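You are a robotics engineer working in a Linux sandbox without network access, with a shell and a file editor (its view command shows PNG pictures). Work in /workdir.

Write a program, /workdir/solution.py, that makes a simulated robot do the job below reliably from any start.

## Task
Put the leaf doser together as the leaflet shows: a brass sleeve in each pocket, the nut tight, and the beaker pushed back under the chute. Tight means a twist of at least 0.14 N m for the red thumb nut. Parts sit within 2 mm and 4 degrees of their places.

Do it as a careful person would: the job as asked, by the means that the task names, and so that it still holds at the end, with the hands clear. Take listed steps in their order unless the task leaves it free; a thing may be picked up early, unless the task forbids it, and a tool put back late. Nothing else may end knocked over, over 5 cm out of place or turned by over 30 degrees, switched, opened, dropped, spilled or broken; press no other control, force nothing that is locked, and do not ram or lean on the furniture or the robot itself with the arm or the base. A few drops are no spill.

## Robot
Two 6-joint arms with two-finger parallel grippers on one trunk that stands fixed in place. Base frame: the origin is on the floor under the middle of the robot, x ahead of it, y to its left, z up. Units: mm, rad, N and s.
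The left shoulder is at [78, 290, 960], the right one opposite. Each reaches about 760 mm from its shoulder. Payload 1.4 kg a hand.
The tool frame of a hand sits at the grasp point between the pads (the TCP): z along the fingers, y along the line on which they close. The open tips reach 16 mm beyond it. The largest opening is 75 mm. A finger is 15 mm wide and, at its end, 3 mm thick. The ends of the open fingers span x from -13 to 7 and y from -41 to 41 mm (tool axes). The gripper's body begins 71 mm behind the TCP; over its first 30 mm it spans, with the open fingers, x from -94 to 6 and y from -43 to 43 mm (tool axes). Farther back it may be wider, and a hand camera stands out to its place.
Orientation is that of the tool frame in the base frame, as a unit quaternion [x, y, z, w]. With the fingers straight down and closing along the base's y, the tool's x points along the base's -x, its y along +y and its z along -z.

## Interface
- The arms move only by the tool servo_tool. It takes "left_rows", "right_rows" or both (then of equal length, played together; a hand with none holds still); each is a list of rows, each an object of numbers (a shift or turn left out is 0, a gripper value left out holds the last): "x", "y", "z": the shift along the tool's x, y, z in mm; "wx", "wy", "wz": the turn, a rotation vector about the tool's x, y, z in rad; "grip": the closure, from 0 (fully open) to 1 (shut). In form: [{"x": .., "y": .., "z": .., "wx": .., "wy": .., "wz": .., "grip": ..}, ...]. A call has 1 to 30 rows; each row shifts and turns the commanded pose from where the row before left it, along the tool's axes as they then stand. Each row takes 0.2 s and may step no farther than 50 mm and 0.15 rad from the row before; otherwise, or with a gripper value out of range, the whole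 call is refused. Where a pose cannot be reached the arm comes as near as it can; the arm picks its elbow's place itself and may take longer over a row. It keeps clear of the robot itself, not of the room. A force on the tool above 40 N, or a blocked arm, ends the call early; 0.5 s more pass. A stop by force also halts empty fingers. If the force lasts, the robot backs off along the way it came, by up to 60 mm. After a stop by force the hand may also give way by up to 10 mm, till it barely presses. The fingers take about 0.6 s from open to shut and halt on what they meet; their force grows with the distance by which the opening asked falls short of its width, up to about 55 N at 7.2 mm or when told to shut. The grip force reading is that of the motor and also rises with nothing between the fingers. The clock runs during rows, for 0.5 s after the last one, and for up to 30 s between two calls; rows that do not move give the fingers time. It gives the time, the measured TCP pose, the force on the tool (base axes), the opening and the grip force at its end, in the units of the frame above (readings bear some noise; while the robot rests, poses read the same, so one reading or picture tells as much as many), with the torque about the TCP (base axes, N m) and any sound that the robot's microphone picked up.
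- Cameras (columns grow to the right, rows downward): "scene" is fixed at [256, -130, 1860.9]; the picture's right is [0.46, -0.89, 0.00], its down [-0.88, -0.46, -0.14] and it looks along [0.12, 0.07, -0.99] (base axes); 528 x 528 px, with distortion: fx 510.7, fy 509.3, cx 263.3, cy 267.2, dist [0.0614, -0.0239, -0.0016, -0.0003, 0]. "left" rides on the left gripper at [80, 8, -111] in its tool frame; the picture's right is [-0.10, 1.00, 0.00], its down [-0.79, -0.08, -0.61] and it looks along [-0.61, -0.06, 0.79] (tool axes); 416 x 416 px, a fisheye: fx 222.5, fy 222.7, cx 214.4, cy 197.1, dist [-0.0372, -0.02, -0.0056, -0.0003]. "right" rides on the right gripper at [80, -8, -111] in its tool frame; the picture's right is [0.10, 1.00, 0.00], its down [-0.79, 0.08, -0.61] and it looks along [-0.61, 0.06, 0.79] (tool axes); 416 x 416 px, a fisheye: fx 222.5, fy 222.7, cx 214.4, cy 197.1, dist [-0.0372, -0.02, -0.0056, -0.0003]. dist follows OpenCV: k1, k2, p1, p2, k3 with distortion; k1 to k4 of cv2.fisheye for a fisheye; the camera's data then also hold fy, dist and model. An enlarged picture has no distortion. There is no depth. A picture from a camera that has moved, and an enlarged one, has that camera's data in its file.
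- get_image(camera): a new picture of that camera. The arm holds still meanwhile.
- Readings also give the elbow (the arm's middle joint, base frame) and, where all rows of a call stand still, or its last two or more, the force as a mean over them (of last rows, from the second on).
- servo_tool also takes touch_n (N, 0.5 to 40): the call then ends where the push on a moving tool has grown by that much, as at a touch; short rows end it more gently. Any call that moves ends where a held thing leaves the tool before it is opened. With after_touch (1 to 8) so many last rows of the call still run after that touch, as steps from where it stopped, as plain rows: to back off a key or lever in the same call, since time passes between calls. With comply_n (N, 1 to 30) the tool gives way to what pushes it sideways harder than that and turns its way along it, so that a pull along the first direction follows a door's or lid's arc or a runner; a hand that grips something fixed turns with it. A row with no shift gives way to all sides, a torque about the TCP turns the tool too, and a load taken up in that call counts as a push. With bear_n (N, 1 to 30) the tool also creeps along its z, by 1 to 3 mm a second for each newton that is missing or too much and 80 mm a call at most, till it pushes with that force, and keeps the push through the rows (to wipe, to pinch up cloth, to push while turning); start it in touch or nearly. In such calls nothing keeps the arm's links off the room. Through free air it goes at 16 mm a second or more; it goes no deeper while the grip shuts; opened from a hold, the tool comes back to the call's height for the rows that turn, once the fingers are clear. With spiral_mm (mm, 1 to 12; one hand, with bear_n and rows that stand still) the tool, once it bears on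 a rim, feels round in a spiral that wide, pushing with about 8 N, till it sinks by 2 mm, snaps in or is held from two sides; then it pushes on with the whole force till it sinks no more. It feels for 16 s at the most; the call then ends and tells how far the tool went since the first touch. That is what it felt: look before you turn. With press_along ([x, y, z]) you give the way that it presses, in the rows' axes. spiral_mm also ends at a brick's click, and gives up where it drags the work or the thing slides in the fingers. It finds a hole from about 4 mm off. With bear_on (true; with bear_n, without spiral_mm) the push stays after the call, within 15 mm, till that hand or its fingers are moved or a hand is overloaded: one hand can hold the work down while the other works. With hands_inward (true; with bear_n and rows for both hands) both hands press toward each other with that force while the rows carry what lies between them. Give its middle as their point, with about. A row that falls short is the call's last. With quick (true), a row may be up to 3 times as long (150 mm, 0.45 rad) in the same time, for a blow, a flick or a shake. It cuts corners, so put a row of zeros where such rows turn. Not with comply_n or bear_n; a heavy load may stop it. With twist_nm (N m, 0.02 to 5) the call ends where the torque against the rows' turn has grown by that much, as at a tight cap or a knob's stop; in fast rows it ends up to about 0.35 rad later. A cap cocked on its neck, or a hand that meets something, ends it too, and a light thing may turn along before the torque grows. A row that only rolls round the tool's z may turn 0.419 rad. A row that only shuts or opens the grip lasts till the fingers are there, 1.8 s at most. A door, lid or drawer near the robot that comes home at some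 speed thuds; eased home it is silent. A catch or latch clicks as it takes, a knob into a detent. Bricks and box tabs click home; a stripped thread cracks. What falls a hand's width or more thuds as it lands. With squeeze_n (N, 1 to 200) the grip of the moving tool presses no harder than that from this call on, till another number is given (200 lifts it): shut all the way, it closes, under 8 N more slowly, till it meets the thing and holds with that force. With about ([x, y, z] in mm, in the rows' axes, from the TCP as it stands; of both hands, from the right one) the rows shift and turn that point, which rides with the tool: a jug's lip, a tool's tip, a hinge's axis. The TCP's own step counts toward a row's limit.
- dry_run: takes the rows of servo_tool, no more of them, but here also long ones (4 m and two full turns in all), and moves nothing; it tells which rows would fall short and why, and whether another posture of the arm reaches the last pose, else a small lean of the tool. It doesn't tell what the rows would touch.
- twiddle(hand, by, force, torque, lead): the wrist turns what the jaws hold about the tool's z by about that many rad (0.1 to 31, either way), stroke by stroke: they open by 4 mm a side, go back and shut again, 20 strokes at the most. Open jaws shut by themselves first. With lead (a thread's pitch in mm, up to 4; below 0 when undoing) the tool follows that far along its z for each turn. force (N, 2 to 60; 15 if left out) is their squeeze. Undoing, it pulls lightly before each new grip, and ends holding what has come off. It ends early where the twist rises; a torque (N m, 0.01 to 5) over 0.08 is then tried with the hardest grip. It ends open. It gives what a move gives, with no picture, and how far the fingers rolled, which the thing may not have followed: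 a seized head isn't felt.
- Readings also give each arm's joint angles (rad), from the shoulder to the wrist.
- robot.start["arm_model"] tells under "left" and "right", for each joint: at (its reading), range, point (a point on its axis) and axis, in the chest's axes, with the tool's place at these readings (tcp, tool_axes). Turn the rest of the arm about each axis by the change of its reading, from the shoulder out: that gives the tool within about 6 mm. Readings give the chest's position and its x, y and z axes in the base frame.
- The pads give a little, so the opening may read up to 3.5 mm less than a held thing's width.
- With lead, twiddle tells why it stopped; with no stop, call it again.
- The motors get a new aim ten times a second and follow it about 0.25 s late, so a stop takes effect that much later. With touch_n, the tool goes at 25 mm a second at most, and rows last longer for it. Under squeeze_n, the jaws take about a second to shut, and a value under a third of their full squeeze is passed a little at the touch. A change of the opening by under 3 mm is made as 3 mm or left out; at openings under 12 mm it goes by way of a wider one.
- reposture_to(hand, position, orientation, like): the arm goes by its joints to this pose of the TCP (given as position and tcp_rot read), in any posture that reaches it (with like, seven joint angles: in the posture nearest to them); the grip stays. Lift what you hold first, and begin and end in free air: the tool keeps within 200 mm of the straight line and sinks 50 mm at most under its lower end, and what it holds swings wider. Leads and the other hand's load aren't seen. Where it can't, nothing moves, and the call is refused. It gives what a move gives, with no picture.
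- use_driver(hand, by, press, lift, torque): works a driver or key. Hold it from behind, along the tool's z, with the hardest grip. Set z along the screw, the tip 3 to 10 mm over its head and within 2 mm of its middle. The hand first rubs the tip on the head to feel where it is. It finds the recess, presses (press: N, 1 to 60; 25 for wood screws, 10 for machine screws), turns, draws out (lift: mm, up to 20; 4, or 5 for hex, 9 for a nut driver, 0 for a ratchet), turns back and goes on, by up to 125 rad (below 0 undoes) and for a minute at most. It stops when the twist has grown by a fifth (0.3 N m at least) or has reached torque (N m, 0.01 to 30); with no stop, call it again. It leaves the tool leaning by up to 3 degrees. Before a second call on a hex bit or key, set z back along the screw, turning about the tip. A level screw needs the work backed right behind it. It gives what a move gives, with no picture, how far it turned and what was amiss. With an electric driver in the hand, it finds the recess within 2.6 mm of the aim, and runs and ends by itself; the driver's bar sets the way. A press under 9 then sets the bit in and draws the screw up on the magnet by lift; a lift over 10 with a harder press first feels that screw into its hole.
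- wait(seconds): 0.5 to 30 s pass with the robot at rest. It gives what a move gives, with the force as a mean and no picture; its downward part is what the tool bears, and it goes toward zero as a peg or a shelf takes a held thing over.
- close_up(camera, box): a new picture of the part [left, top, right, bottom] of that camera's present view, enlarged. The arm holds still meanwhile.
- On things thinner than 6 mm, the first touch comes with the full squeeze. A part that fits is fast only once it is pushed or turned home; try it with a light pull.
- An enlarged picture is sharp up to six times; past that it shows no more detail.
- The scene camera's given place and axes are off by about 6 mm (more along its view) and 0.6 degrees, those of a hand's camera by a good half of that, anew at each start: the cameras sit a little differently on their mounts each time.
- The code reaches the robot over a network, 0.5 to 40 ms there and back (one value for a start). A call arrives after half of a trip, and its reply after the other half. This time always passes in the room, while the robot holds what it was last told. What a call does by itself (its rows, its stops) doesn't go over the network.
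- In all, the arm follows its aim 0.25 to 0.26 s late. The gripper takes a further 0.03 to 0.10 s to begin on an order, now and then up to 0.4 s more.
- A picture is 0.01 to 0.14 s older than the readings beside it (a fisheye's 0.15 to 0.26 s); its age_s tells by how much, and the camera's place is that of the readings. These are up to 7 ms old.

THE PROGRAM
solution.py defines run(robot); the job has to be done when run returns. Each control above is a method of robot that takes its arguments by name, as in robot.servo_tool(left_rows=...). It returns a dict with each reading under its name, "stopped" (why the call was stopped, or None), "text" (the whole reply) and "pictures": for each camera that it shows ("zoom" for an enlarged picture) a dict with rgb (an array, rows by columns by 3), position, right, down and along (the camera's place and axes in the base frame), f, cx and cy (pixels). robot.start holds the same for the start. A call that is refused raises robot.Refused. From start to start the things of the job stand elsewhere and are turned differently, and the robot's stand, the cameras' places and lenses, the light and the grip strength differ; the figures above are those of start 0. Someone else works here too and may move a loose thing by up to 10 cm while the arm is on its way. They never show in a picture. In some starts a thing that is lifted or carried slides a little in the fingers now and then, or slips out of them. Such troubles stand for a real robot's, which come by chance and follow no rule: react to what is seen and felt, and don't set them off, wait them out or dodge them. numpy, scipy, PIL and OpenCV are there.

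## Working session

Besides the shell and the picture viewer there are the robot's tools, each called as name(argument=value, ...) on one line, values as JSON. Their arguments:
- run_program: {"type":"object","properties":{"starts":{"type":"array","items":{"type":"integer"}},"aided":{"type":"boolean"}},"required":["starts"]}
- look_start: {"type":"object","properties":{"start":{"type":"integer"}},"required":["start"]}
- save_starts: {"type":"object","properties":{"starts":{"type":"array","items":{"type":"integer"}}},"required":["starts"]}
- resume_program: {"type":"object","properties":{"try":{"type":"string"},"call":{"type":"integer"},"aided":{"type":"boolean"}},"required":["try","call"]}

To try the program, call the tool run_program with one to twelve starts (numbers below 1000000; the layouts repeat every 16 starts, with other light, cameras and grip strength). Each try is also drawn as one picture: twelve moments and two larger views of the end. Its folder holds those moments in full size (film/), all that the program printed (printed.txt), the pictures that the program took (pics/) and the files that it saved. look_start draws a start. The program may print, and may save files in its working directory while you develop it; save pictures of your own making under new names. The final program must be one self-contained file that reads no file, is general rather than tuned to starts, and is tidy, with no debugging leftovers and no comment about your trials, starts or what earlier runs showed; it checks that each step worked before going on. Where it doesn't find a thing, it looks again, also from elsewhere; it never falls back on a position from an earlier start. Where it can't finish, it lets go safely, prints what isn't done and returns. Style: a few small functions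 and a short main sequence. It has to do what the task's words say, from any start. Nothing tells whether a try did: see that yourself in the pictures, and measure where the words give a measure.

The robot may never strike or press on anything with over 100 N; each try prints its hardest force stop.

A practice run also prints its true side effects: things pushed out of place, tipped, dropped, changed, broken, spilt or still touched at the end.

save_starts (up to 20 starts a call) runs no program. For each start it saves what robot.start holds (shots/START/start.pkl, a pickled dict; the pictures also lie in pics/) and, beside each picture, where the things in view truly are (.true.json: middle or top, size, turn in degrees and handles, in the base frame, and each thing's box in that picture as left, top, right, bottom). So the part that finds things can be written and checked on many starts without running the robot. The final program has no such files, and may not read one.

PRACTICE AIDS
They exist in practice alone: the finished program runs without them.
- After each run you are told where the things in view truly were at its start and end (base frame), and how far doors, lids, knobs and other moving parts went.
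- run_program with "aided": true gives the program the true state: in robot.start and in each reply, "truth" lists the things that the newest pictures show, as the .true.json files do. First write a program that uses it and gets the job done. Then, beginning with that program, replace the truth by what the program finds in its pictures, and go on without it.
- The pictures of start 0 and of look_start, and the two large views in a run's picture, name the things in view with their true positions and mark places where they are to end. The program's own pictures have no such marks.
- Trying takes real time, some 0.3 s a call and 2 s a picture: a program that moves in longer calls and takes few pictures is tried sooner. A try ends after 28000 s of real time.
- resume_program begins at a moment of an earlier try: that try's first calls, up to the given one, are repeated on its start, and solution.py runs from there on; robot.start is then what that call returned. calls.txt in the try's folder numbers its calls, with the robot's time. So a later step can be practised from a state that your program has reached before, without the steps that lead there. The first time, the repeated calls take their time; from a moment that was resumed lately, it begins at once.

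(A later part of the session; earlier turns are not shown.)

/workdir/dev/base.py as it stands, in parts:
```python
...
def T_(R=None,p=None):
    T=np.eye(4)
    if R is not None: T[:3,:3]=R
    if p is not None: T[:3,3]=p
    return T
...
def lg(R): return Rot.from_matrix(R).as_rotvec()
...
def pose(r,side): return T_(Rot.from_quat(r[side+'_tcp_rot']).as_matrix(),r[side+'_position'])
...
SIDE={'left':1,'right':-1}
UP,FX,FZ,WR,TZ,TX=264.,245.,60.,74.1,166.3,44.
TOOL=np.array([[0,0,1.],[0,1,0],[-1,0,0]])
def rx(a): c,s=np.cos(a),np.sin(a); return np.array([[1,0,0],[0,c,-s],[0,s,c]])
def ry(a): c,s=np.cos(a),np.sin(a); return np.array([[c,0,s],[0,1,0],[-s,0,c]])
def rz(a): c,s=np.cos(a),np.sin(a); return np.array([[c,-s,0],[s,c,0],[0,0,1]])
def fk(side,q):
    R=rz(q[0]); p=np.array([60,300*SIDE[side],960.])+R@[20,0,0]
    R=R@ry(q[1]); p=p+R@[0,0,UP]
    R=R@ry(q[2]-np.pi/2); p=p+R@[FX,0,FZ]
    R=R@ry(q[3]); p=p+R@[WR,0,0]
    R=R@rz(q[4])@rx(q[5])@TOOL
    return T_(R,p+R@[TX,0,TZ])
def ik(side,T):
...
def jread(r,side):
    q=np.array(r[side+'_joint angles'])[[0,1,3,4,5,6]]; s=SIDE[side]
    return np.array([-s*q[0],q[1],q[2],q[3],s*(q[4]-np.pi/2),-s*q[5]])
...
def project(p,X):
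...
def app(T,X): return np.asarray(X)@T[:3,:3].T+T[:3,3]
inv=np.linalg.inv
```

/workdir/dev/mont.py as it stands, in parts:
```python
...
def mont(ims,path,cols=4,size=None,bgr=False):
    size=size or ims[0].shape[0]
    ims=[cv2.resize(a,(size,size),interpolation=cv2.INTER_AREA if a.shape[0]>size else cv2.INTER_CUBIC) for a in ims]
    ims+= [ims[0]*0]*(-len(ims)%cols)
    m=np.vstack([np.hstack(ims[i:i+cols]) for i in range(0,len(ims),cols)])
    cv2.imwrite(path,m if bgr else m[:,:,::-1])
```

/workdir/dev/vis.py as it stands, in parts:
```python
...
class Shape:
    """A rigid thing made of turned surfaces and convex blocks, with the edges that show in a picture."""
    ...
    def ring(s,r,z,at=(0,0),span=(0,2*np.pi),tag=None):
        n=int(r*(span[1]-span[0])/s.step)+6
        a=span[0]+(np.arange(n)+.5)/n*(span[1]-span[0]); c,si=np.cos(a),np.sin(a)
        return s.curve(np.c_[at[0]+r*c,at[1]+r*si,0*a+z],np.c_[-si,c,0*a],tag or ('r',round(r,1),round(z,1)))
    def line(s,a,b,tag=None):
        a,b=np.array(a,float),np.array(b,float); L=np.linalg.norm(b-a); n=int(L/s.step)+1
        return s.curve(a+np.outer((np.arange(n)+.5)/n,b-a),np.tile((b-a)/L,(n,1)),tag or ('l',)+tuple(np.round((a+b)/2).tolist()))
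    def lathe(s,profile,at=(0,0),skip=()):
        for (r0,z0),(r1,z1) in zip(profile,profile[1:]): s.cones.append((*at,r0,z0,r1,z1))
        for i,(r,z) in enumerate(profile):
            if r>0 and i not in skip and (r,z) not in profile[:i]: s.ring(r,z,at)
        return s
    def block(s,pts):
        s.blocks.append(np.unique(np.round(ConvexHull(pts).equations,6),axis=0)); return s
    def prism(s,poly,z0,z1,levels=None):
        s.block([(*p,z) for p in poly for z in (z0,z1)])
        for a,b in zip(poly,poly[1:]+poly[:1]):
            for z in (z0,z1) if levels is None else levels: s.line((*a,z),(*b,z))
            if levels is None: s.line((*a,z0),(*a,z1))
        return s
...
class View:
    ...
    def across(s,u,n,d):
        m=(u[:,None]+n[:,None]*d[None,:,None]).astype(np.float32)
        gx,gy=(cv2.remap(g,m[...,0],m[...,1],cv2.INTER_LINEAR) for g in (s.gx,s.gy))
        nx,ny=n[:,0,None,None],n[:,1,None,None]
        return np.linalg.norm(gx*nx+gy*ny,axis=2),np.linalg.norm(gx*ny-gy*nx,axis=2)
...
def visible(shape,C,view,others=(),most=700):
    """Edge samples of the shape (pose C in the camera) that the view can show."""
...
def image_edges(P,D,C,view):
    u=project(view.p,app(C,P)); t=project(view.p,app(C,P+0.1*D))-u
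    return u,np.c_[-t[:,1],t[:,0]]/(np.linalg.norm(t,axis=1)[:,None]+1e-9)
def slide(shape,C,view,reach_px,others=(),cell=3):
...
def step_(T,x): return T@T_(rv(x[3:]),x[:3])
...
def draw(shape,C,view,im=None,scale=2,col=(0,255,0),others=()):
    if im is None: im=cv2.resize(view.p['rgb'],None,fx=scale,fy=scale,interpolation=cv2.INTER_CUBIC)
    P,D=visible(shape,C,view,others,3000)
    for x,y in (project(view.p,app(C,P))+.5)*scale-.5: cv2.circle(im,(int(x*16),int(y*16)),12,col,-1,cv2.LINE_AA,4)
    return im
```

View /workdir/pics/a.png

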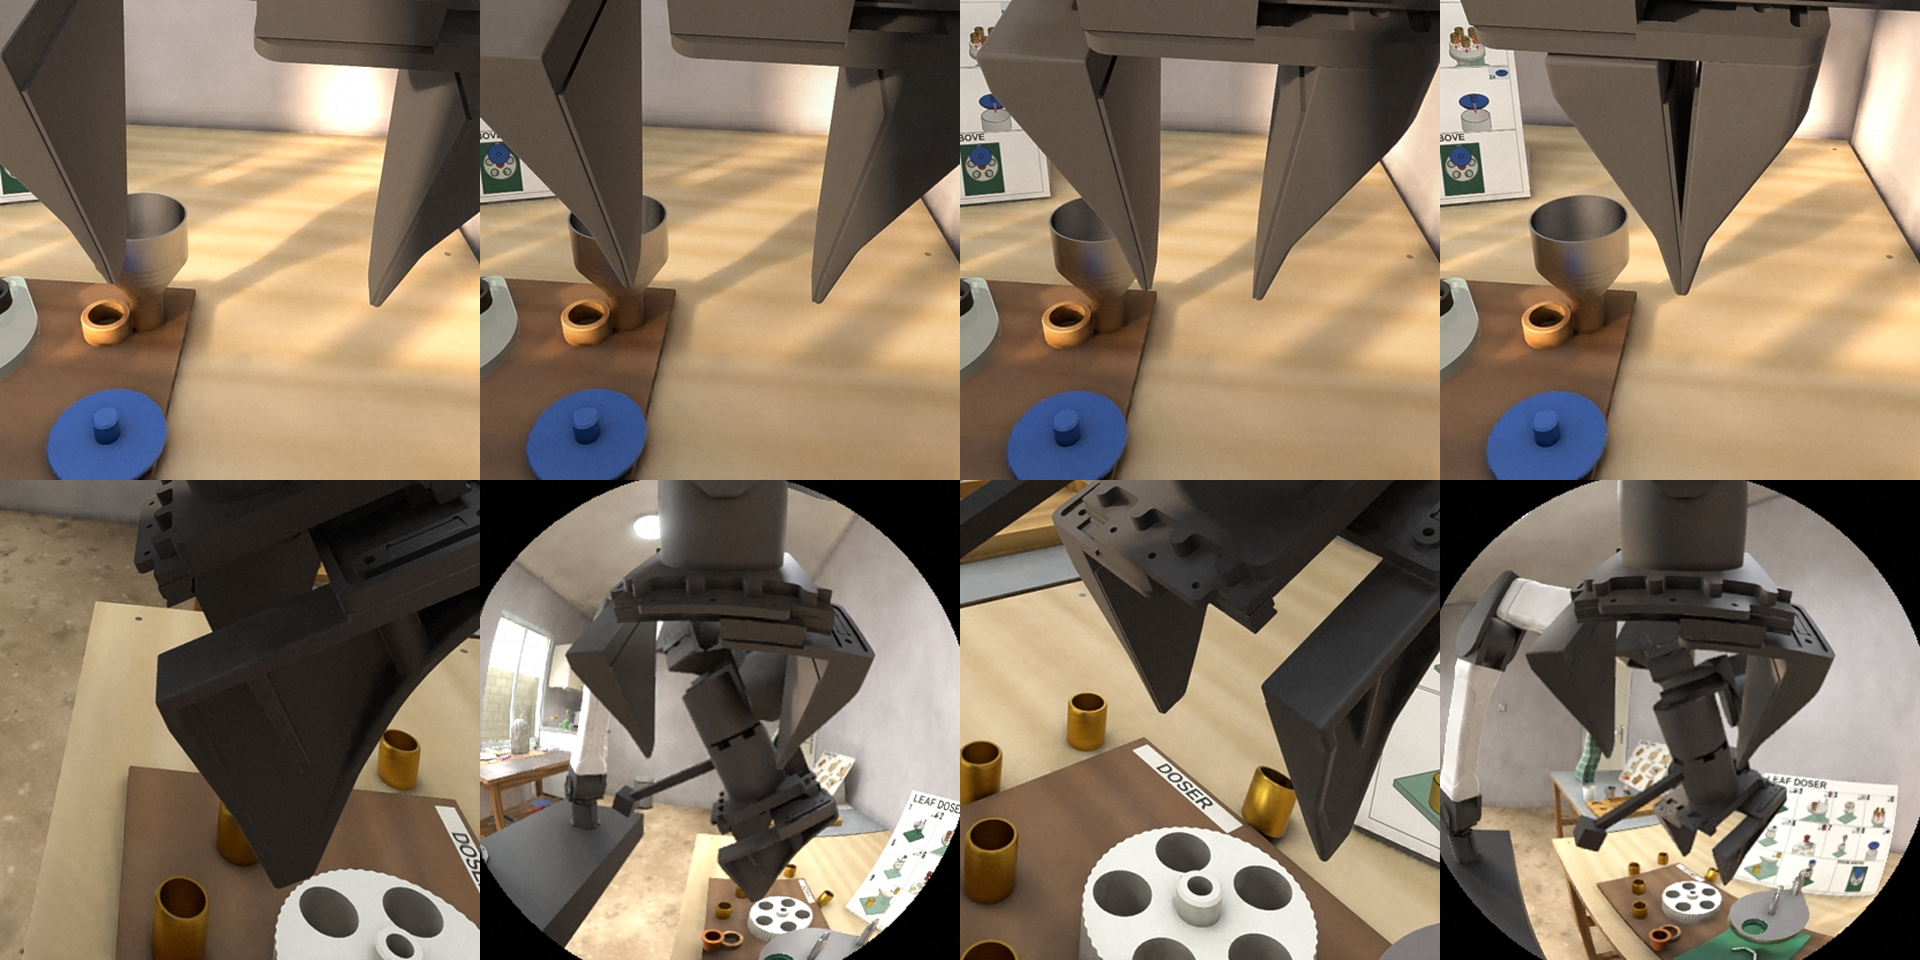

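```bash
cd /workdir; cat >> dev/vis.py <<'E'

RNG=np.random.default_rng(0)
def peaks(view,u,n,span):
    d=np.arange(-span,span+.1,0.5); g,h=view.across(u,n,d)
    a,b,c=g[:,:-2],g[:,1:-1],g[:,2:]; s=np.maximum(b-1.5*h[:,1:-1]-0.002,0)*((b>a)&(b>=c))
    k=np.argsort(-s,1)[:,:4]; at=d[1:-1]+0.25*(a-c)/np.minimum(a-2*b+c,-1e-9)
    s=np.take_along_axis(s,k,1)
    return np.where(s>0,np.take_along_axis(at,k,1),0),s/(s+0.01)
def diff(A,B):
    E=inv(A)@B; return np.r_[E[:3,3],lg(E[:3,:3])]
def refine(shape,T,views,prior,info,others=(),stages=((12,40),(7,20),(4,1))):
    for span,starts in stages:
        sets=[]
        for v,K in views:
            I=inv(K); C=I@T; P,D=visible(shape,C,v,[(o,I@To) for o,To in others],400)
            if len(P)<5: continue
            u,n=image_edges(P,D,C,v); X=app(C,P)
            G=np.stack([((project(v.p,X+0.01*e)-u)*n).sum(1)*100 for e in C[:3,:3].T],1)
            sets.append((np.c_[G,np.cross(P,G)],*peaks(v,u,n,span)))
        if not sets: return T,0*info,0
        J,d,w=(np.vstack(a) for a in zip(*sets)); e=diff(prior,T); N=len(J); JJ=(J[:,:,None]*J[:,None]).reshape(N,36)
        spread=np.linalg.cholesky(inv(J.T@J/N*(7/span)**2+info))
        x=RNG.normal(size=(starts,6))@spread.T; x[0]=0
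        for sigma in np.r_[np.geomspace(span/4,0.9,7),[0.9]*4]:
            p=w*np.exp(-0.5*((d-(x@J.T)[...,None])/sigma)**2); tot=p.sum(2); W=tot/(tot+0.3)/(8*sigma**2)
            H=(W@JJ).reshape(-1,6,6)
            x=np.linalg.solve(H+info,((W*(p*d).sum(2)/(tot+1e-9))@J-info@e)[...,None])[...,0]
        q=p.max(2).mean(1); k=np.argmax(q-0.004*np.einsum('si,ij,sj->s',x+e,info,x+e))
        T=step_(T,x[k])
    return T,H[k],q[k]
E
cat > dev/shapes.py <<'E'
from vis import *
def teardrop(s,R,z0,z1,levels):
    e,r=73,14; a=np.arccos((R-r)/e); c,si=np.cos(a),np.sin(a)
    s.cones+=[(0,0,R,z0,R,z1),(0,0,0,z1,R,z1)]
    for z in levels:
        s.ring(R,z,span=(a,2*np.pi-a)); s.ring(r,z,(e,0),(-a,a))
        for g in (1,-1): s.line((R*c,g*R*si,z),(e+r*c,g*r*si,z))
    return s.block([(x,g*y,z) for x,y in ((R-3,26),(e+r*c,r*si),(e+r,r*.3)) for g in (1,-1) for z in (z0,z1)])
def stand():
    s=teardrop(Shape(2),63,100,112,(100,107,112))
    s.lathe([(18.6,112),(18.6,107),(14.8,107),(14.8,100)],(-40,0)); s.holes.append((-40,0,18.6)); s.cones.append((0,0,0,100,63,100))
    s.lathe([(6,112),(6,153.5),(4.7,155),(3.7,155),(3.7,165.5),(2.9,167),(0,167)],skip=(1,3,4)).lathe([(9,112),(9,142.4),(5,142.4),(5,155),(2,160),(0,160)],(73,0),skip=(3,))
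    s.prism([(-114.8,-74.8),(89.8,-74.8),(89.8,74.8),(-114.8,74.8)],0,11.4,levels=(0,11.4))
    s.prism([(30.4,-17),(65.6,-17),(65.6,17),(30.4,17)],12,100)
    for a in (-.87,0,.87):
        s.prism([tuple((rz(a)@[x,y,0])[:2]-[40,0]) for x,y in ((22.5,-10.5),(26.5,-10.5),(26.5,10.5),(22.5,10.5))],12,23.5,levels=(23.5,))
    return s
E
cat > dev/cal1.py <<'E'
import sys; sys.path.insert(0,'dev')
from shapes import *; from mont import *
sh=stand(); out={}
for s,c in ((0,[467.5,-10]),(2,[467.5,90]),(7,[517.5,-60]),(14,[467.5,-60])):
    L=pickle.load(open(f'runs/007_start{s}/log.pkl','rb')); S=T_(None,[*c,740]); ims=[]
    for n,k,r in L:
        if n=='servo_tool': prev=last if 'last' in dir() else r; last=r; cmd=k['cmd']
        if k.get('tag')=='stand':
            v=View(r['pictures']['zoom']); C0=inv(v.T)@S; t=time.time(); side=k['camera']
            c_=[]
            for kk in (.95,1,1.05):
              for a in (-.04,.04):
                C=C0@T_(rx(a),[0,0,112])@T_(None,[0,0,-112]); C=C.copy(); C[:3,3]+=(kk-1)*app(C,[0,0,112]); c_.append(slide(sh,C,v,70,cell=4))
            C=max(c_,key=lambda b:b[0])[1]
            C,H,q=refine(sh,C,[(v,np.eye(4))],C0,np.diag(1/np.array([20,20,20,.07,.07,.07])**2),stages=((16,50),(10,30),(6,10),(4,1)))
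            W=v.T@C; 
            if s==2: print(s,side,'%.2f'%q,app(W,[0,0,112])-app(S,[0,0,112]),np.degrees(lg(W[:3,:3])),np.degrees(jread(last,side)).round(),'%.1f'%(time.time()-t))
            out.setdefault((s,side),[]).append(dict(q=jread(last,side),qp=jread(prev,side),cmd=cmd[1],cam=v.T,C=C,H=H,score=q,read=pose(last,side),S=S)); ims.append(draw(sh,C,v,scale=1)[::-1,::-1])
    print(s,np.array([o['score'] for side in SIDE for o in out[s,side]]))
pickle.dump(out,open('dev/cal1.pkl','wb'))
E
python3 dev/cal1.py
```

```text
0 [0.49 0.55 0.5  0.59 0.57 0.55 0.53 0.56 0.47 0.48 0.47 0.47 0.48 0.48 0.64 0.63 0.69 0.6  0.61 0.57 0.62 0.64 0.62 0.6  0.6  0.59 0.62 0.55]
2 left 0.55 [ 0.16 -2.5   0.6 ] [-1.07  0.41 -0.69] [-25. -14. 141.  -3.  -1.  -3.] 0.2
2 left 0.66 [-0.24 -1.64 -2.73] [-1.11  1.17 -0.03] [-45.   6. 110.  28.  35. -32.] 0.2
2 left 0.58 [ 1.16 -0.48 -1.29] [-1.24  1.19  0.2 ] [-34.  19.  88.  50.   7.   7.] 0.2
2 left 0.58 [ 1.77 -0.64  0.65] [-1.66  0.84 -0.21] [-25.   9. 109.  27. -10.   2.] 0.2
2 left 0.55 [ 1.59 -2.91  3.34] [-1.7   0.69  0.08] [-10.  21.  82.  55. -31.  48.] 0.2
2 left 0.60 [ 1.42 -2.01  0.27] [-1.19  0.85  0.37] [-25.  43.  47.  76.  -7.  -7.] 0.2
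2 left 0.63 [1.91 0.7  1.  ] [-1.5   0.52  0.44] [-22.  29.  70.  64.   0. -31.] 0.2
2 left 0.61 [ 0.42 -0.08 -1.7 ] [-1.29  0.97  0.1 ] [-36.  28.  76.  55.  16. -32.] 0.2
2 left 0.62 [ 0.19 -1.51 -0.77] [-1.36  0.84 -0.09] [-37.  23.  79.  54.  19. -32.] 0.2
2 left 0.56 [ 1.07 -3.24  0.91] [-1.57  1.1   0.31] [-21.  29.  65.  73. -21.  44.] 0.2
2 left 0.63 [ 0.3  -0.89 -0.49] [-1.32  0.76  0.04] [-31.  17.  93.  47.  13. -29.] 0.2
2 left 0.62 [ 1.4  -0.3   0.12] [-1.32  0.55 -0.25] [-29.  -3. 126.  16.   6. -14.] 0.2
2 left 0.61 [1.38 0.48 0.18] [-1.5   0.8   0.49] [-24.  35.  63.  67.   6. -32.] 0.2
2 left 0.60 [ 1.35 -0.27  0.51] [-1.45  0.74  0.09] [-24.  16.  90.  50.   3. -22.] 0.2
2 right 0.54 [10.28 -4.21 -8.81] [-2.66  0.52  1.04] [48. 19. 93. 29. -8.  6.] 0.2
2 right 0.54 [ 10.4   -7.47 -10.49] [-2.57  0.93  0.83] [43. 20. 91. 32. -8. 19.] 0.2
2 right 0.57 [ 9.24 -3.73 -6.17] [-2.47  0.7   1.66] [49. 39. 60. 50. -8.  3.] 0.2
2 right 0.54 [11.62 -4.98 -9.45] [-2.49  0.76  0.75] [44. 21. 97. 21. -8.  9.] 0.2
2 right 0.53 [ 6.93 -3.48 -7.34] [-1.98  0.85  1.27] [ 41.  43.  50.  59.   6. -12.] 0.3
2 right 0.53 [ 5.26  0.33 -8.2 ] [-1.48  0.71  1.16] [ 37.  30.  72.  48.  21. -23.] 0.3
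2 right 0.63 [ 11.51 -11.82  -6.55] [-3.11  0.88  1.09] [ 54.  29.  76.  46. -30.  43.] 0.2
2 right 0.54 [ 5.36 -3.92 -7.78] [-1.99  1.01  1.37] [ 40.  50.  34.  69.   5. -27.] 0.2
2 right 0.54 [ 8.06 -3.08 -8.18] [-2.34  0.73  1.3 ] [44. 30. 78. 40. -4.  2.] 0.2
2 right 0.50 [ 5.59  4.48 -7.91] [-1.14  0.56  0.79] [ 32.  24.  90.  29.  37. -33.] 0.2
2 right 0.48 [10.    0.88 -9.32] [-1.99  0.52  0.71] [ 40.  16. 108.   5.   8.  -5.] 0.2
2 right 0.54 [ 5.64 -0.13 -7.63] [-1.62  0.84  1.2 ] [ 38.  42.  55.  56.  19. -22.] 0.2
2 right 0.64 [ 11.65 -12.8   -2.87] [-3.17  1.01  1.26] [ 57.  48.  45.  69. -35.  51.] 0.2
2 right 0.54 [ 8.08 -3.48 -7.38] [-1.93  0.85  1.41] [42. 50. 41. 65.  9.  1.] 0.2
2 [0.55 0.66 0.58 0.58 0.55 0.6  0.63 0.61 0.62 0.56 0.63 0.62 0.61 0.6  0.54 0.54 0.57 0.54 0.53 0.53 0.63 0.54 0.54 0.5  0.48 0.54 0.64 0.54]
7 [0.5  0.56 0.58 0.53 0.52 0.59 0.6  0.52 0.54 0.56 0.53 0.57 0.5  0.53 0.59 0.57 0.61 0.61 0.56 0.56 0.61 0.58 0.57 0.52 0.53 0.58 0.56 0.58]
14 [0.58 0.48 0.53 0.55 0.61 0.55 0.48 0.48 0.51 0.52 0.52 0.6  0.52 0.62 0.6  0.55 0.58 0.55 0.56 0.6  0.59 0.58 0.56 0.59 0.56 0.6  0.58 0.63]
```

```bash
cd /workdir; cat > dev/cal2.py <<'E'
import sys; sys.path.insert(0,'dev')
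from vis import *
from scipy.optimize import least_squares
D=pickle.load(open('dev/cal1.pkl','rb'))
def chain(side,q):
    R=rz(q[0]); p0=np.array([60,300*SIDE[side],960.]); A=[R[:,2]]; P=[p0]
    p=p0+R@[20,0,0]; A.append(R[:,1]); P.append(p); R=R@ry(q[1]); p=p+R@[0,0,UP]; A.append(R[:,1]); P.append(p)
    R=R@ry(q[2]-np.pi/2); p=p+R@[FX,0,FZ]; A.append(R[:,1]); P.append(p); R=R@ry(q[3]); p=p+R@[WR,0,0]; A.append(R[:,2]); P.append(p)
    R=R@rz(q[4]); A.append(R[:,0]); P.append(p); R=R@rx(q[5])@TOOL
    return np.array(A),np.array(P),T_(R,p+R@[TX,0,TZ])
def grav(side,q):
    A,P,T=chain(side,q); M=[(1,1.3,(P[1]+P[2])/2),(2,1.0,(P[2]+P[3])/2),(3,.45,(P[3]+P[4])/2),(5,1.0,app(T,[-38,0,-105]))]
    return np.array([sum(np.cross(c-P[j],[0,0,-9.81e-3*m])@A[j] for k,m,c in M if k>=j) for j in range(6)])
if __name__=='__main__':
  for key,obs in D.items():
    side=key[1]
    for o in obs:
        o['g']=grav(side,o['q']); o['mount']=inv(o['read'])@o['cam']; qc=ik(side,o['cmd']); o['dir']=np.sign(o['q']-o['qp']); o['err']=qc-o['q']
    M0=obs[0]['mount']; M0=T_(Rot.from_matrix([o['mount'][:3,:3] for o in obs]).mean().as_matrix(),np.mean([o['mount'][:3,3] for o in obs],0))
    for o in obs: o['q']=ik(side,o['cam']@inv(M0))
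    for use in ('o','oc','ocb','ocbs'):
        def res(x,raw=False):
            out=[]
            for o in obs:
                q=o['q']+x[:6]+('c' in use)*x[12:18]*o['g']+('b' in use)*x[18:24]*np.where(abs(o['g'])>.15,np.sign(o['g']),-o['dir'])+('s' in use)*x[24:30]*(o['q']-[0,.4,1.4,.8,0,0])
                C=inv(step_(fk(side,q)@M0,x[6:12]))@o['S']; E=diff(o['C']@T_(None,[0,0,112]),C@T_(None,[0,0,112]))
                out.append(E*[1,1,1,57.3,57.3,57.3])
            out=np.array(out)
            if raw: return out
            return np.r_[(out/[.4,.4,.4,.15,.15,.15]).ravel(),x/np.r_[[.03]*6,[2]*3,[.005]*3,.005,.005,.005,.02,.02,.02,[.01]*6,[.02]*6]]
        r=least_squares(res,np.zeros(30)); x=r.x
        print(key,use,'rms',res(x,True).std(0),end=' ')
        if use=='ocbs' or use=='oc': print('\n   off',np.degrees(x[:6]),'mount',x[6:9],np.degrees(x[9:12]),'comp',np.degrees(x[12:18]),'bl',np.degrees(x[18:24]),'sc',100*x[24:30])
        else: print()
  for key,obs in list(D.items())[:4]:
    print(key)
    E=np.array([o['err']*o['dir'] for o in obs])*1000; print(' lag med',np.median(E,0),'sd',E.std(0))
  for o in D[2,'right']: print(o['err']*1000,np.degrees(o['q']-o['qp']).round(),o['g'])
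E
python3 dev/cal2.py
```

```text
(0, 'left') o rms [1.7  1.45 2.24 0.39 0.34 0.11] 
(0, 'left') oc rms [1.48 1.16 1.74 0.4  0.34 0.1 ] 
   off [-0.6   3.17  7.09  1.68  3.68  1.33] mount [0.88 5.98 4.6 ] [ 0.21 -0.53 -0.4 ] comp [-0.   -0.18 -1.7   1.85  0.96  0.12] bl [0. 0. 0. 0. 0. 0.] sc [0. 0. 0. 0. 0. 0.]
(0, 'left') ocb rms [1.36 0.98 1.68 0.37 0.34 0.08] 
(0, 'left') ocbs rms [1.14 0.78 1.27 0.3  0.24 0.12] 
   off [-1.34  7.77  2.35  0.87  3.7   1.36] mount [0.75 6.59 1.66] [ 0.35 -0.55 -0.41] comp [-0.   -0.77 -0.95  2.4   0.15 -0.09] bl [0.15 0.86 0.26 0.1  0.1  0.04] sc [-1.96 10.27  3.86  4.93 -0.88 -0.82]
(0, 'right') o rms [0.69 0.65 1.45 0.22 0.1  0.13] 
(0, 'right') oc rms [0.62 0.59 0.66 0.19 0.19 0.14] 
   off [-0.12 -2.07  3.84 -1.91  0.69  0.81] mount [ 3.39  0.25 -3.29] [ 0.27 -0.   -0.16] comp [ 0.    0.09 -0.43  0.24  0.39  0.24] bl [0. 0. 0. 0. 0. 0.] sc [0. 0. 0. 0. 0. 0.]
(0, 'right') ocb rms [0.47 0.47 0.71 0.19 0.18 0.12] 
(0, 'right') ocbs rms [0.33 0.42 0.34 0.12 0.13 0.11] 
   off [-0.36  0.55  2.73 -1.21  0.56  0.89] mount [ 2.16  1.19 -2.5 ] [ 0.14 -0.07 -0.14] comp [-0.   -0.26 -0.15 -1.03 -0.71  0.12] bl [ 0.13  0.06  0.3  -0.13  0.11  0.06] sc [ 1.41  1.5  -2.64 -3.36 -0.63  0.67]
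(2, 'left') o rms [0.35 0.77 0.43 0.15 0.12 0.11] 
(2, 'left') oc rms [0.31 0.76 0.35 0.14 0.11 0.11] 
   off [-0.7  -0.78 -0.13 -0.09  1.5   0.07] mount [-2.35 -2.36  0.12] [0.13 0.14 0.24] comp [-0.    0.05  0.04  0.41 -0.02 -0.01] bl [0. 0. 0. 0. 0. 0.] sc [0. 0. 0. 0. 0. 0.]
(2, 'left') ocb rms [0.19 0.36 0.38 0.13 0.11 0.1 ] 
(2, 'left') ocbs rms [0.18 0.35 0.34 0.13 0.1  0.1 ] 
   off [-0.55 -1.06  0.02 -0.47  1.52  0.04] mount [-2.29 -2.12 -0.41] [0.16 0.12 0.22] comp [-0.    0.1   0.02  0.93 -0.05 -0.05] bl [ 0.12 -0.12  0.   -0.05  0.03  0.06] sc [ 0.56 -0.95 -0.24  0.44  0.13 -0.05]
(2, 'right') o rms [0.66 0.71 1.53 0.25 0.1  0.16] 
(2, 'right') oc rms [0.65 0.71 0.5  0.2  0.14 0.18] 
   off [ 0.42 -3.05  3.05 -2.62  0.48  1.99] mount [ 2.75 -2.77 -8.87] [ 0.04 -0.32 -0.32] comp [ 0.    0.14 -0.19  0.32  0.92  0.42] bl [0. 0. 0. 0. 0. 0.] sc [0. 0. 0. 0. 0. 0.]
(2, 'right') ocb rms [0.39 0.45 0.58 0.19 0.15 0.14] 
(2, 'right') ocbs rms [0.43 0.38 0.53 0.14 0.13 0.15] 
   off [-0.1  -2.15  2.93 -2.11  0.48  1.97] mount [ 2.66 -1.99 -8.49] [-0.14 -0.32 -0.32] comp [-0.    0.07 -0.19 -0.19  0.16  0.37] bl [ 0.12 -0.24  0.33 -0.23  0.04  0.12] sc [ 1.16 -0.93 -1.64 -1.85 -0.85  0.87]
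(7, 'left') o rms [1.06 0.6  2.19 0.24 0.34 0.16] 
(7, 'left') oc rms [1.   0.57 1.82 0.23 0.25 0.17] 
   off [ 0.06  0.81 -6.32  1.    0.03  3.34] mount [-0.11  5.61 10.56] [-0.11  0.25  0.34] comp [-0.   -0.03  1.15 -0.8   0.27 -0.21] bl [0. 0. 0. 0. 0. 0.] sc [0. 0. 0. 0. 0. 0.]
(7, 'left') ocb rms [0.72 0.44 1.76 0.2  0.25 0.14] 
(7, 'left') ocbs rms [0.66 0.49 1.58 0.22 0.19 0.14] 
   off [-0.49 -1.83 -4.58  1.74 -0.06  3.37] mount [-0.76  5.1   6.56] [0.18 0.24 0.36] comp [ 0.    0.38  0.72 -1.81  0.14 -0.28] bl [ 0.13 -0.2  -0.51  0.19  0.04  0.05] sc [-1.55 -3.38  1.08 -0.71  0.17 -1.14]
(7, 'right') o rms [0.52 1.01 1.   0.2  0.14 0.11] 
(7, 'right') oc rms [0.45 0.96 0.62 0.13 0.13 0.13] 
   off [ 0.74 -1.94  1.68 -1.17 -1.17  0.41] mount [ 0.48 -0.12  0.52] [-0.49 -0.46 -0.37] comp [-0.    0.1  -0.11  0.29  1.08  0.37] bl [0. 0. 0. 0. 0. 0.] sc [0. 0. 0. 0. 0. 0.]
(7, 'right') ocb rms [0.35 0.38 0.67 0.1  0.13 0.09] 
(7, 'right') ocbs rms [0.39 0.32 0.61 0.1  0.14 0.1 ] 
   off [ 0.48 -1.83  1.65 -1.13 -1.14  0.4 ] mount [ 0.77  0.19 -0.16] [-0.43 -0.44 -0.37] comp [-0.    0.12 -0.14  0.23  0.33  0.35] bl [ 0.17 -0.2   0.18 -0.13  0.12  0.08] sc [ 0.9  -0.62 -0.27 -0.26 -0.1  -0.01]
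(14, 'left') o rms [0.79 0.79 1.38 0.32 0.13 0.15] 
(14, 'left') oc rms [0.71 0.71 1.17 0.25 0.12 0.19] 
   off [ 0.42 -1.55  4.27 -1.14 -1.28 -0.22] mount [-0.7   0.09  0.36] [-0.32  0.11  0.12] comp [ 0.    0.07 -0.55  0.71  0.69  0.49] bl [0. 0. 0. 0. 0. 0.] sc [0. 0. 0. 0. 0. 0.]
(14, 'left') ocb rms [0.58 0.46 1.2  0.22 0.13 0.18] 
(14, 'left') ocbs rms [0.58 0.34 1.15 0.2  0.13 0.12] 
   off [ 0.68  0.34  3.4  -1.13 -1.29 -0.09] mount [-0.64  0.65  0.09] [-0.4   0.13  0.13] comp [-0.   -0.14 -0.45  0.77  0.57  0.01] bl [ 0.12  0.04  0.38 -0.13  0.17  0.15] sc [ 0.66  1.04 -1.1  -0.6   0.52  1.02]
(14, 'right') o rms [0.63 0.69 1.25 0.22 0.14 0.15] 
(14, 'right') oc rms [0.6  0.69 0.66 0.18 0.2  0.15] 
   off [ 0.39 -2.11  1.6  -2.12 -0.49 -1.06] mount [ 1.98 -1.66 -1.71] [ 0.46 -0.14 -0.25] comp [ 0.    0.11 -0.02  0.51 -0.25  0.27] bl [0. 0. 0. 0. 0. 0.] sc [0. 0. 0. 0. 0. 0.]
(14, 'right') ocb rms [0.33 0.36 0.73 0.19 0.17 0.11] 
(14, 'right') ocbs rms [0.37 0.37 0.65 0.17 0.14 0.13] 
   off [ 0.08 -2.46  2.29 -1.71 -0.54 -1.04] mount [ 1.79 -1.39 -1.49] [ 0.36 -0.14 -0.24] comp [ 0.    0.19 -0.19  0.33  0.16  0.26] bl [ 0.15 -0.27  0.25 -0.19  0.12 -0.01] sc [ 1.02 -1.45 -0.5  -0.83  0.49  0.09]
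(0, 'left')
 lag med [ 3.72 13.33  8.77 10.17  9.97  5.79] sd [ 1.46  9.98 11.1  12.24  4.31  2.21]
(0, 'right')
 lag med [ 4.79 14.04 10.61  8.17 11.47  5.01] sd [ 2.49 10.93  9.    8.4   2.86  2.44]
(2, 'left')
 lag med [ 4.84 14.36 12.63 11.93  7.43  8.23] sd [ 2.24 11.39  6.99  4.73  3.33  1.59]
(2, 'right')
 lag med [ 3.36 11.59  8.6   4.83 10.98  6.09] sd [ 1.8   9.02 11.73 10.54  4.19  4.37]
[  3.73  12.19 -12.13 -12.15 -11.64  -4.7 ] [ 78.  26. -19. -29. -17.  35.] [0.   8.32 5.68 0.9  0.06 0.  ]
[ -2.06  10.2  -15.95  13.69   4.57  10.71] [-5.  1. -2.  3.  1. 13.] [ 0.    8.41  5.65  0.86  0.05 -0.01]
[  2.99  14.75 -13.29  12.5   -9.74  -6.19] [  6.  19. -30.  19.  -0. -17.] [ 0.   10.56  5.51  0.7   0.07  0.01]
[ -4.98 -15.33   6.76  -5.58   7.15   3.47] [ -5. -18.  37. -29.   0.   6.] [0.   8.46 5.59 0.92 0.06 0.  ]
[-5.23  5.13  2.56  1.25 11.53 -3.24] [ -3.  22. -47.  38.  14. -21.] [ 0.   10.85  5.38  0.65 -0.05  0.  ]
[ -6.24 -10.99  -1.4   -4.07  16.32  -5.99] [ -5. -13.  22. -12.  14. -11.] [ 0.    9.52  5.52  0.7  -0.16 -0.  ]
[  2.9   14.6  -19.32  16.58 -12.43   7.64] [ 18.  -1.   5.  -2. -51.  66.] [ 0.    9.34  5.47  0.65  0.24 -0.  ]
[-6.36 10.73 11.53  0.66 15.69 -6.58] [-14.  21. -42.  23.  36. -71.] [ 0.   11.34  5.16  0.63 -0.03  0.01]
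[  6.37 -21.89  12.9  -13.48 -14.83  10.27] [  4. -20.  45. -29.  -9.  29.] [0.   9.56 5.54 0.73 0.03 0.  ]
[-5.18 -0.74  0.3  -0.78 11.74 -3.37] [-12.  -6.  12. -11.  41. -35.] [ 0.    8.81  5.55  0.8  -0.27 -0.  ]
[  2.44 -18.97  10.45 -19.09 -10.44   9.69] [  8.  -8.  18. -24. -30.  28.] [ 0.    7.88  5.61  1.1  -0.05 -0.  ]
[-2.51  9.45 -2.33 -1.65  9.76 -3.48] [ -2.  26. -53.  50.  11. -17.] [ 0.   10.82  5.41  0.62 -0.16 -0.01]
[  0.75  21.01 -24.47  20.24  -8.03  13.78] [ 18.   5.  -9.  12. -54.  73.] [ 0.   11.1   5.15  0.42  0.29  0.01]
[ -1.86  15.86 -20.37  12.57   8.    -3.16] [-14.   2.  -4.  -4.  44. -50.] [ 0.   11.42  5.26  0.56 -0.08 -0.01]
```

```bash
cd /workdir; cat > dev/cal3.py <<'E'
import sys; sys.path.insert(0,'dev')
from shapes import *; from mont import *
D=pickle.load(open('dev/cal1.pkl','rb')); sh=stand(); ims=[]
for key in ((0,'left'),(7,'left')):
    L=pickle.load(open(f'runs/007_start{key[0]}/log.pkl','rb')); Z=[r['pictures']['zoom'] for n,k,r in L if k.get('tag')=='stand' and k['camera']==key[1]]
    for o,p in zip(D[key],Z):
        W=o['cam']@o['C']; print(key,'%.2f'%o['score'],app(W,[0,0,112])-app(o['S'],[0,0,112]),np.degrees(lg(W[:3,:3])),np.degrees(o['q']).round(),p['f'])
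    k=np.argsort([o['score'] for o in D[key]])[:3]
    ims+=[draw(sh,D[key][i]['C'],View(Z[i]))[::-1,::-1] for i in k]; print(k)
mont(ims,'pics/a.png',3,600)
E
python3 dev/cal3.py
```

```text
(0, 'left') 0.49 [ -4.83 -10.18   1.59] [-3.95 -0.08  0.51] [-38.  24.  81.  46.   9.  -2.] 336.7
(0, 'left') 0.55 [ -5.78 -12.9    4.13] [-4.37 -0.28  0.29] [-41.  16.  95.  37.  17. -31.] 325.4
(0, 'left') 0.50 [  5.04 -13.19  10.74] [-5.68 -1.25  1.17] [-32.  51.  30.  81. -13.  34.] 326.3
(0, 'left') 0.59 [ -9.7  -11.31  -6.09] [-3.99  0.58  0.92] [-50.  38.  65.  55.  32. -53.] 243.8
(0, 'left') 0.57 [-7.11 -9.91  1.57] [-4.09  0.51  0.61] [-41.  23.  81.  48.   3. -11.] 380.7
(0, 'left') 0.55 [ -7.53 -14.31   2.8 ] [-4.15  0.24 -0.19] [-46.   9. 106.  25.  21. -30.] 311.8
(0, 'left') 0.53 [ -9.64 -14.85  -3.35] [-4.08  0.74  0.69] [-46.  39.  51.  68.  17. -34.] 328.9
(0, 'left') 0.56 [-7.21 -8.55 -2.  ] [-4.16  0.31  0.43] [-46.  30.  76.  48.  17. -23.] 304.6
(0, 'left') 0.47 [-3.19 -7.74  5.97] [-4.71 -0.28  0.26] [-25.  33.  69.  50. -22.  23.] 163.3
(0, 'left') 0.48 [ -7.22 -10.46   6.73] [-3.76  0.01  0.18] [-34.  12.  99.  36. -10.   1.] 399.6
(0, 'left') 0.47 [ -6.07 -11.02   3.46] [-4.26 -0.25 -0.62] [-37.  12. 107.  17.   1.   5.] 254.0
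(0, 'left') 0.47 [-2.27 -9.01  3.45] [-4.74 -0.11  0.89] [-29.  40.  51.  70. -15.  33.] 359.5
(0, 'left') 0.48 [ -6.37 -11.45   3.76] [-4.03 -0.18  0.64] [-36.  26.  76.  54.  -5.  -6.] 410.4
(0, 'left') 0.48 [ -5.8  -11.21   1.63] [-4.03 -0.05  0.48] [-38.  33.  62.  62.   2.  13.] 374.5
[ 8 10 11]
(7, 'left') 0.50 [-9.26 -0.66  2.92] [-3.05  0.8   2.09] [-41.  14. 106.  12.  10.  -9.] 330.3
(7, 'left') 0.56 [-12.52  -5.56   1.04] [-3.33  0.18  2.24] [-51.  56.  32.  63.  30. -37.] 161.9
(7, 'left') 0.58 [-8.72 -1.1   4.33] [-3.05  0.17  2.41] [-44.  37.  68.  42.  20. -19.] 286.3
(7, 'left') 0.53 [-7.07  3.87  4.87] [-2.62  0.68  2.58] [-40.  34.  69.  44.   3.  10.] 358.4
(7, 'left') 0.52 [-9.49 -4.42  3.98] [-2.66  0.17  2.53] [-42.  47.  42.  63.  18. -25.] 161.3
(7, 'left') 0.59 [-10.76  -2.63   2.64] [-3.26  0.4   1.97] [-45.  26.  93.  17.  19. -22.] 283.5
(7, 'left') 0.60 [-11.36  -2.18   4.33] [-3.23  0.77  1.78] [-47.  25.  89.  23.  15. -15.] 279.9
(7, 'left') 0.52 [-7.63  5.84  1.81] [-2.59  0.93  2.59] [-43.  25.  90.  25.   2.   7.] 336.0
(7, 'left') 0.54 [-7.06  1.93  4.3 ] [-2.69  1.01  2.78] [-35.  29.  74.  40.  -1.   6.] 324.3
(7, 'left') 0.56 [-6.18  6.37  3.89] [-1.92  0.88  2.64] [-35.  36.  59.  54.  -9.  17.] 386.4
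(7, 'left') 0.53 [-5.01  5.3   2.94] [-2.51  1.32  1.98] [-31.  23.  96.  12. -18.  22.] 251.2
(7, 'left') 0.57 [-2.68  8.12  1.54] [-1.05  1.62  2.01] [-20.  52.  42.  63. -40.  47.] 346.6
(7, 'left') 0.50 [-9.58  4.45 -1.79] [-1.14  1.65  2.5 ] [-32.  52.  34.  65. -10.  25.] 297.4
(7, 'left') 0.53 [-7.39  1.73  6.19] [-1.97  0.57  2.73] [-32.  35.  70.  43.  -4.   2.] 369.5
[ 0 12  4]
```

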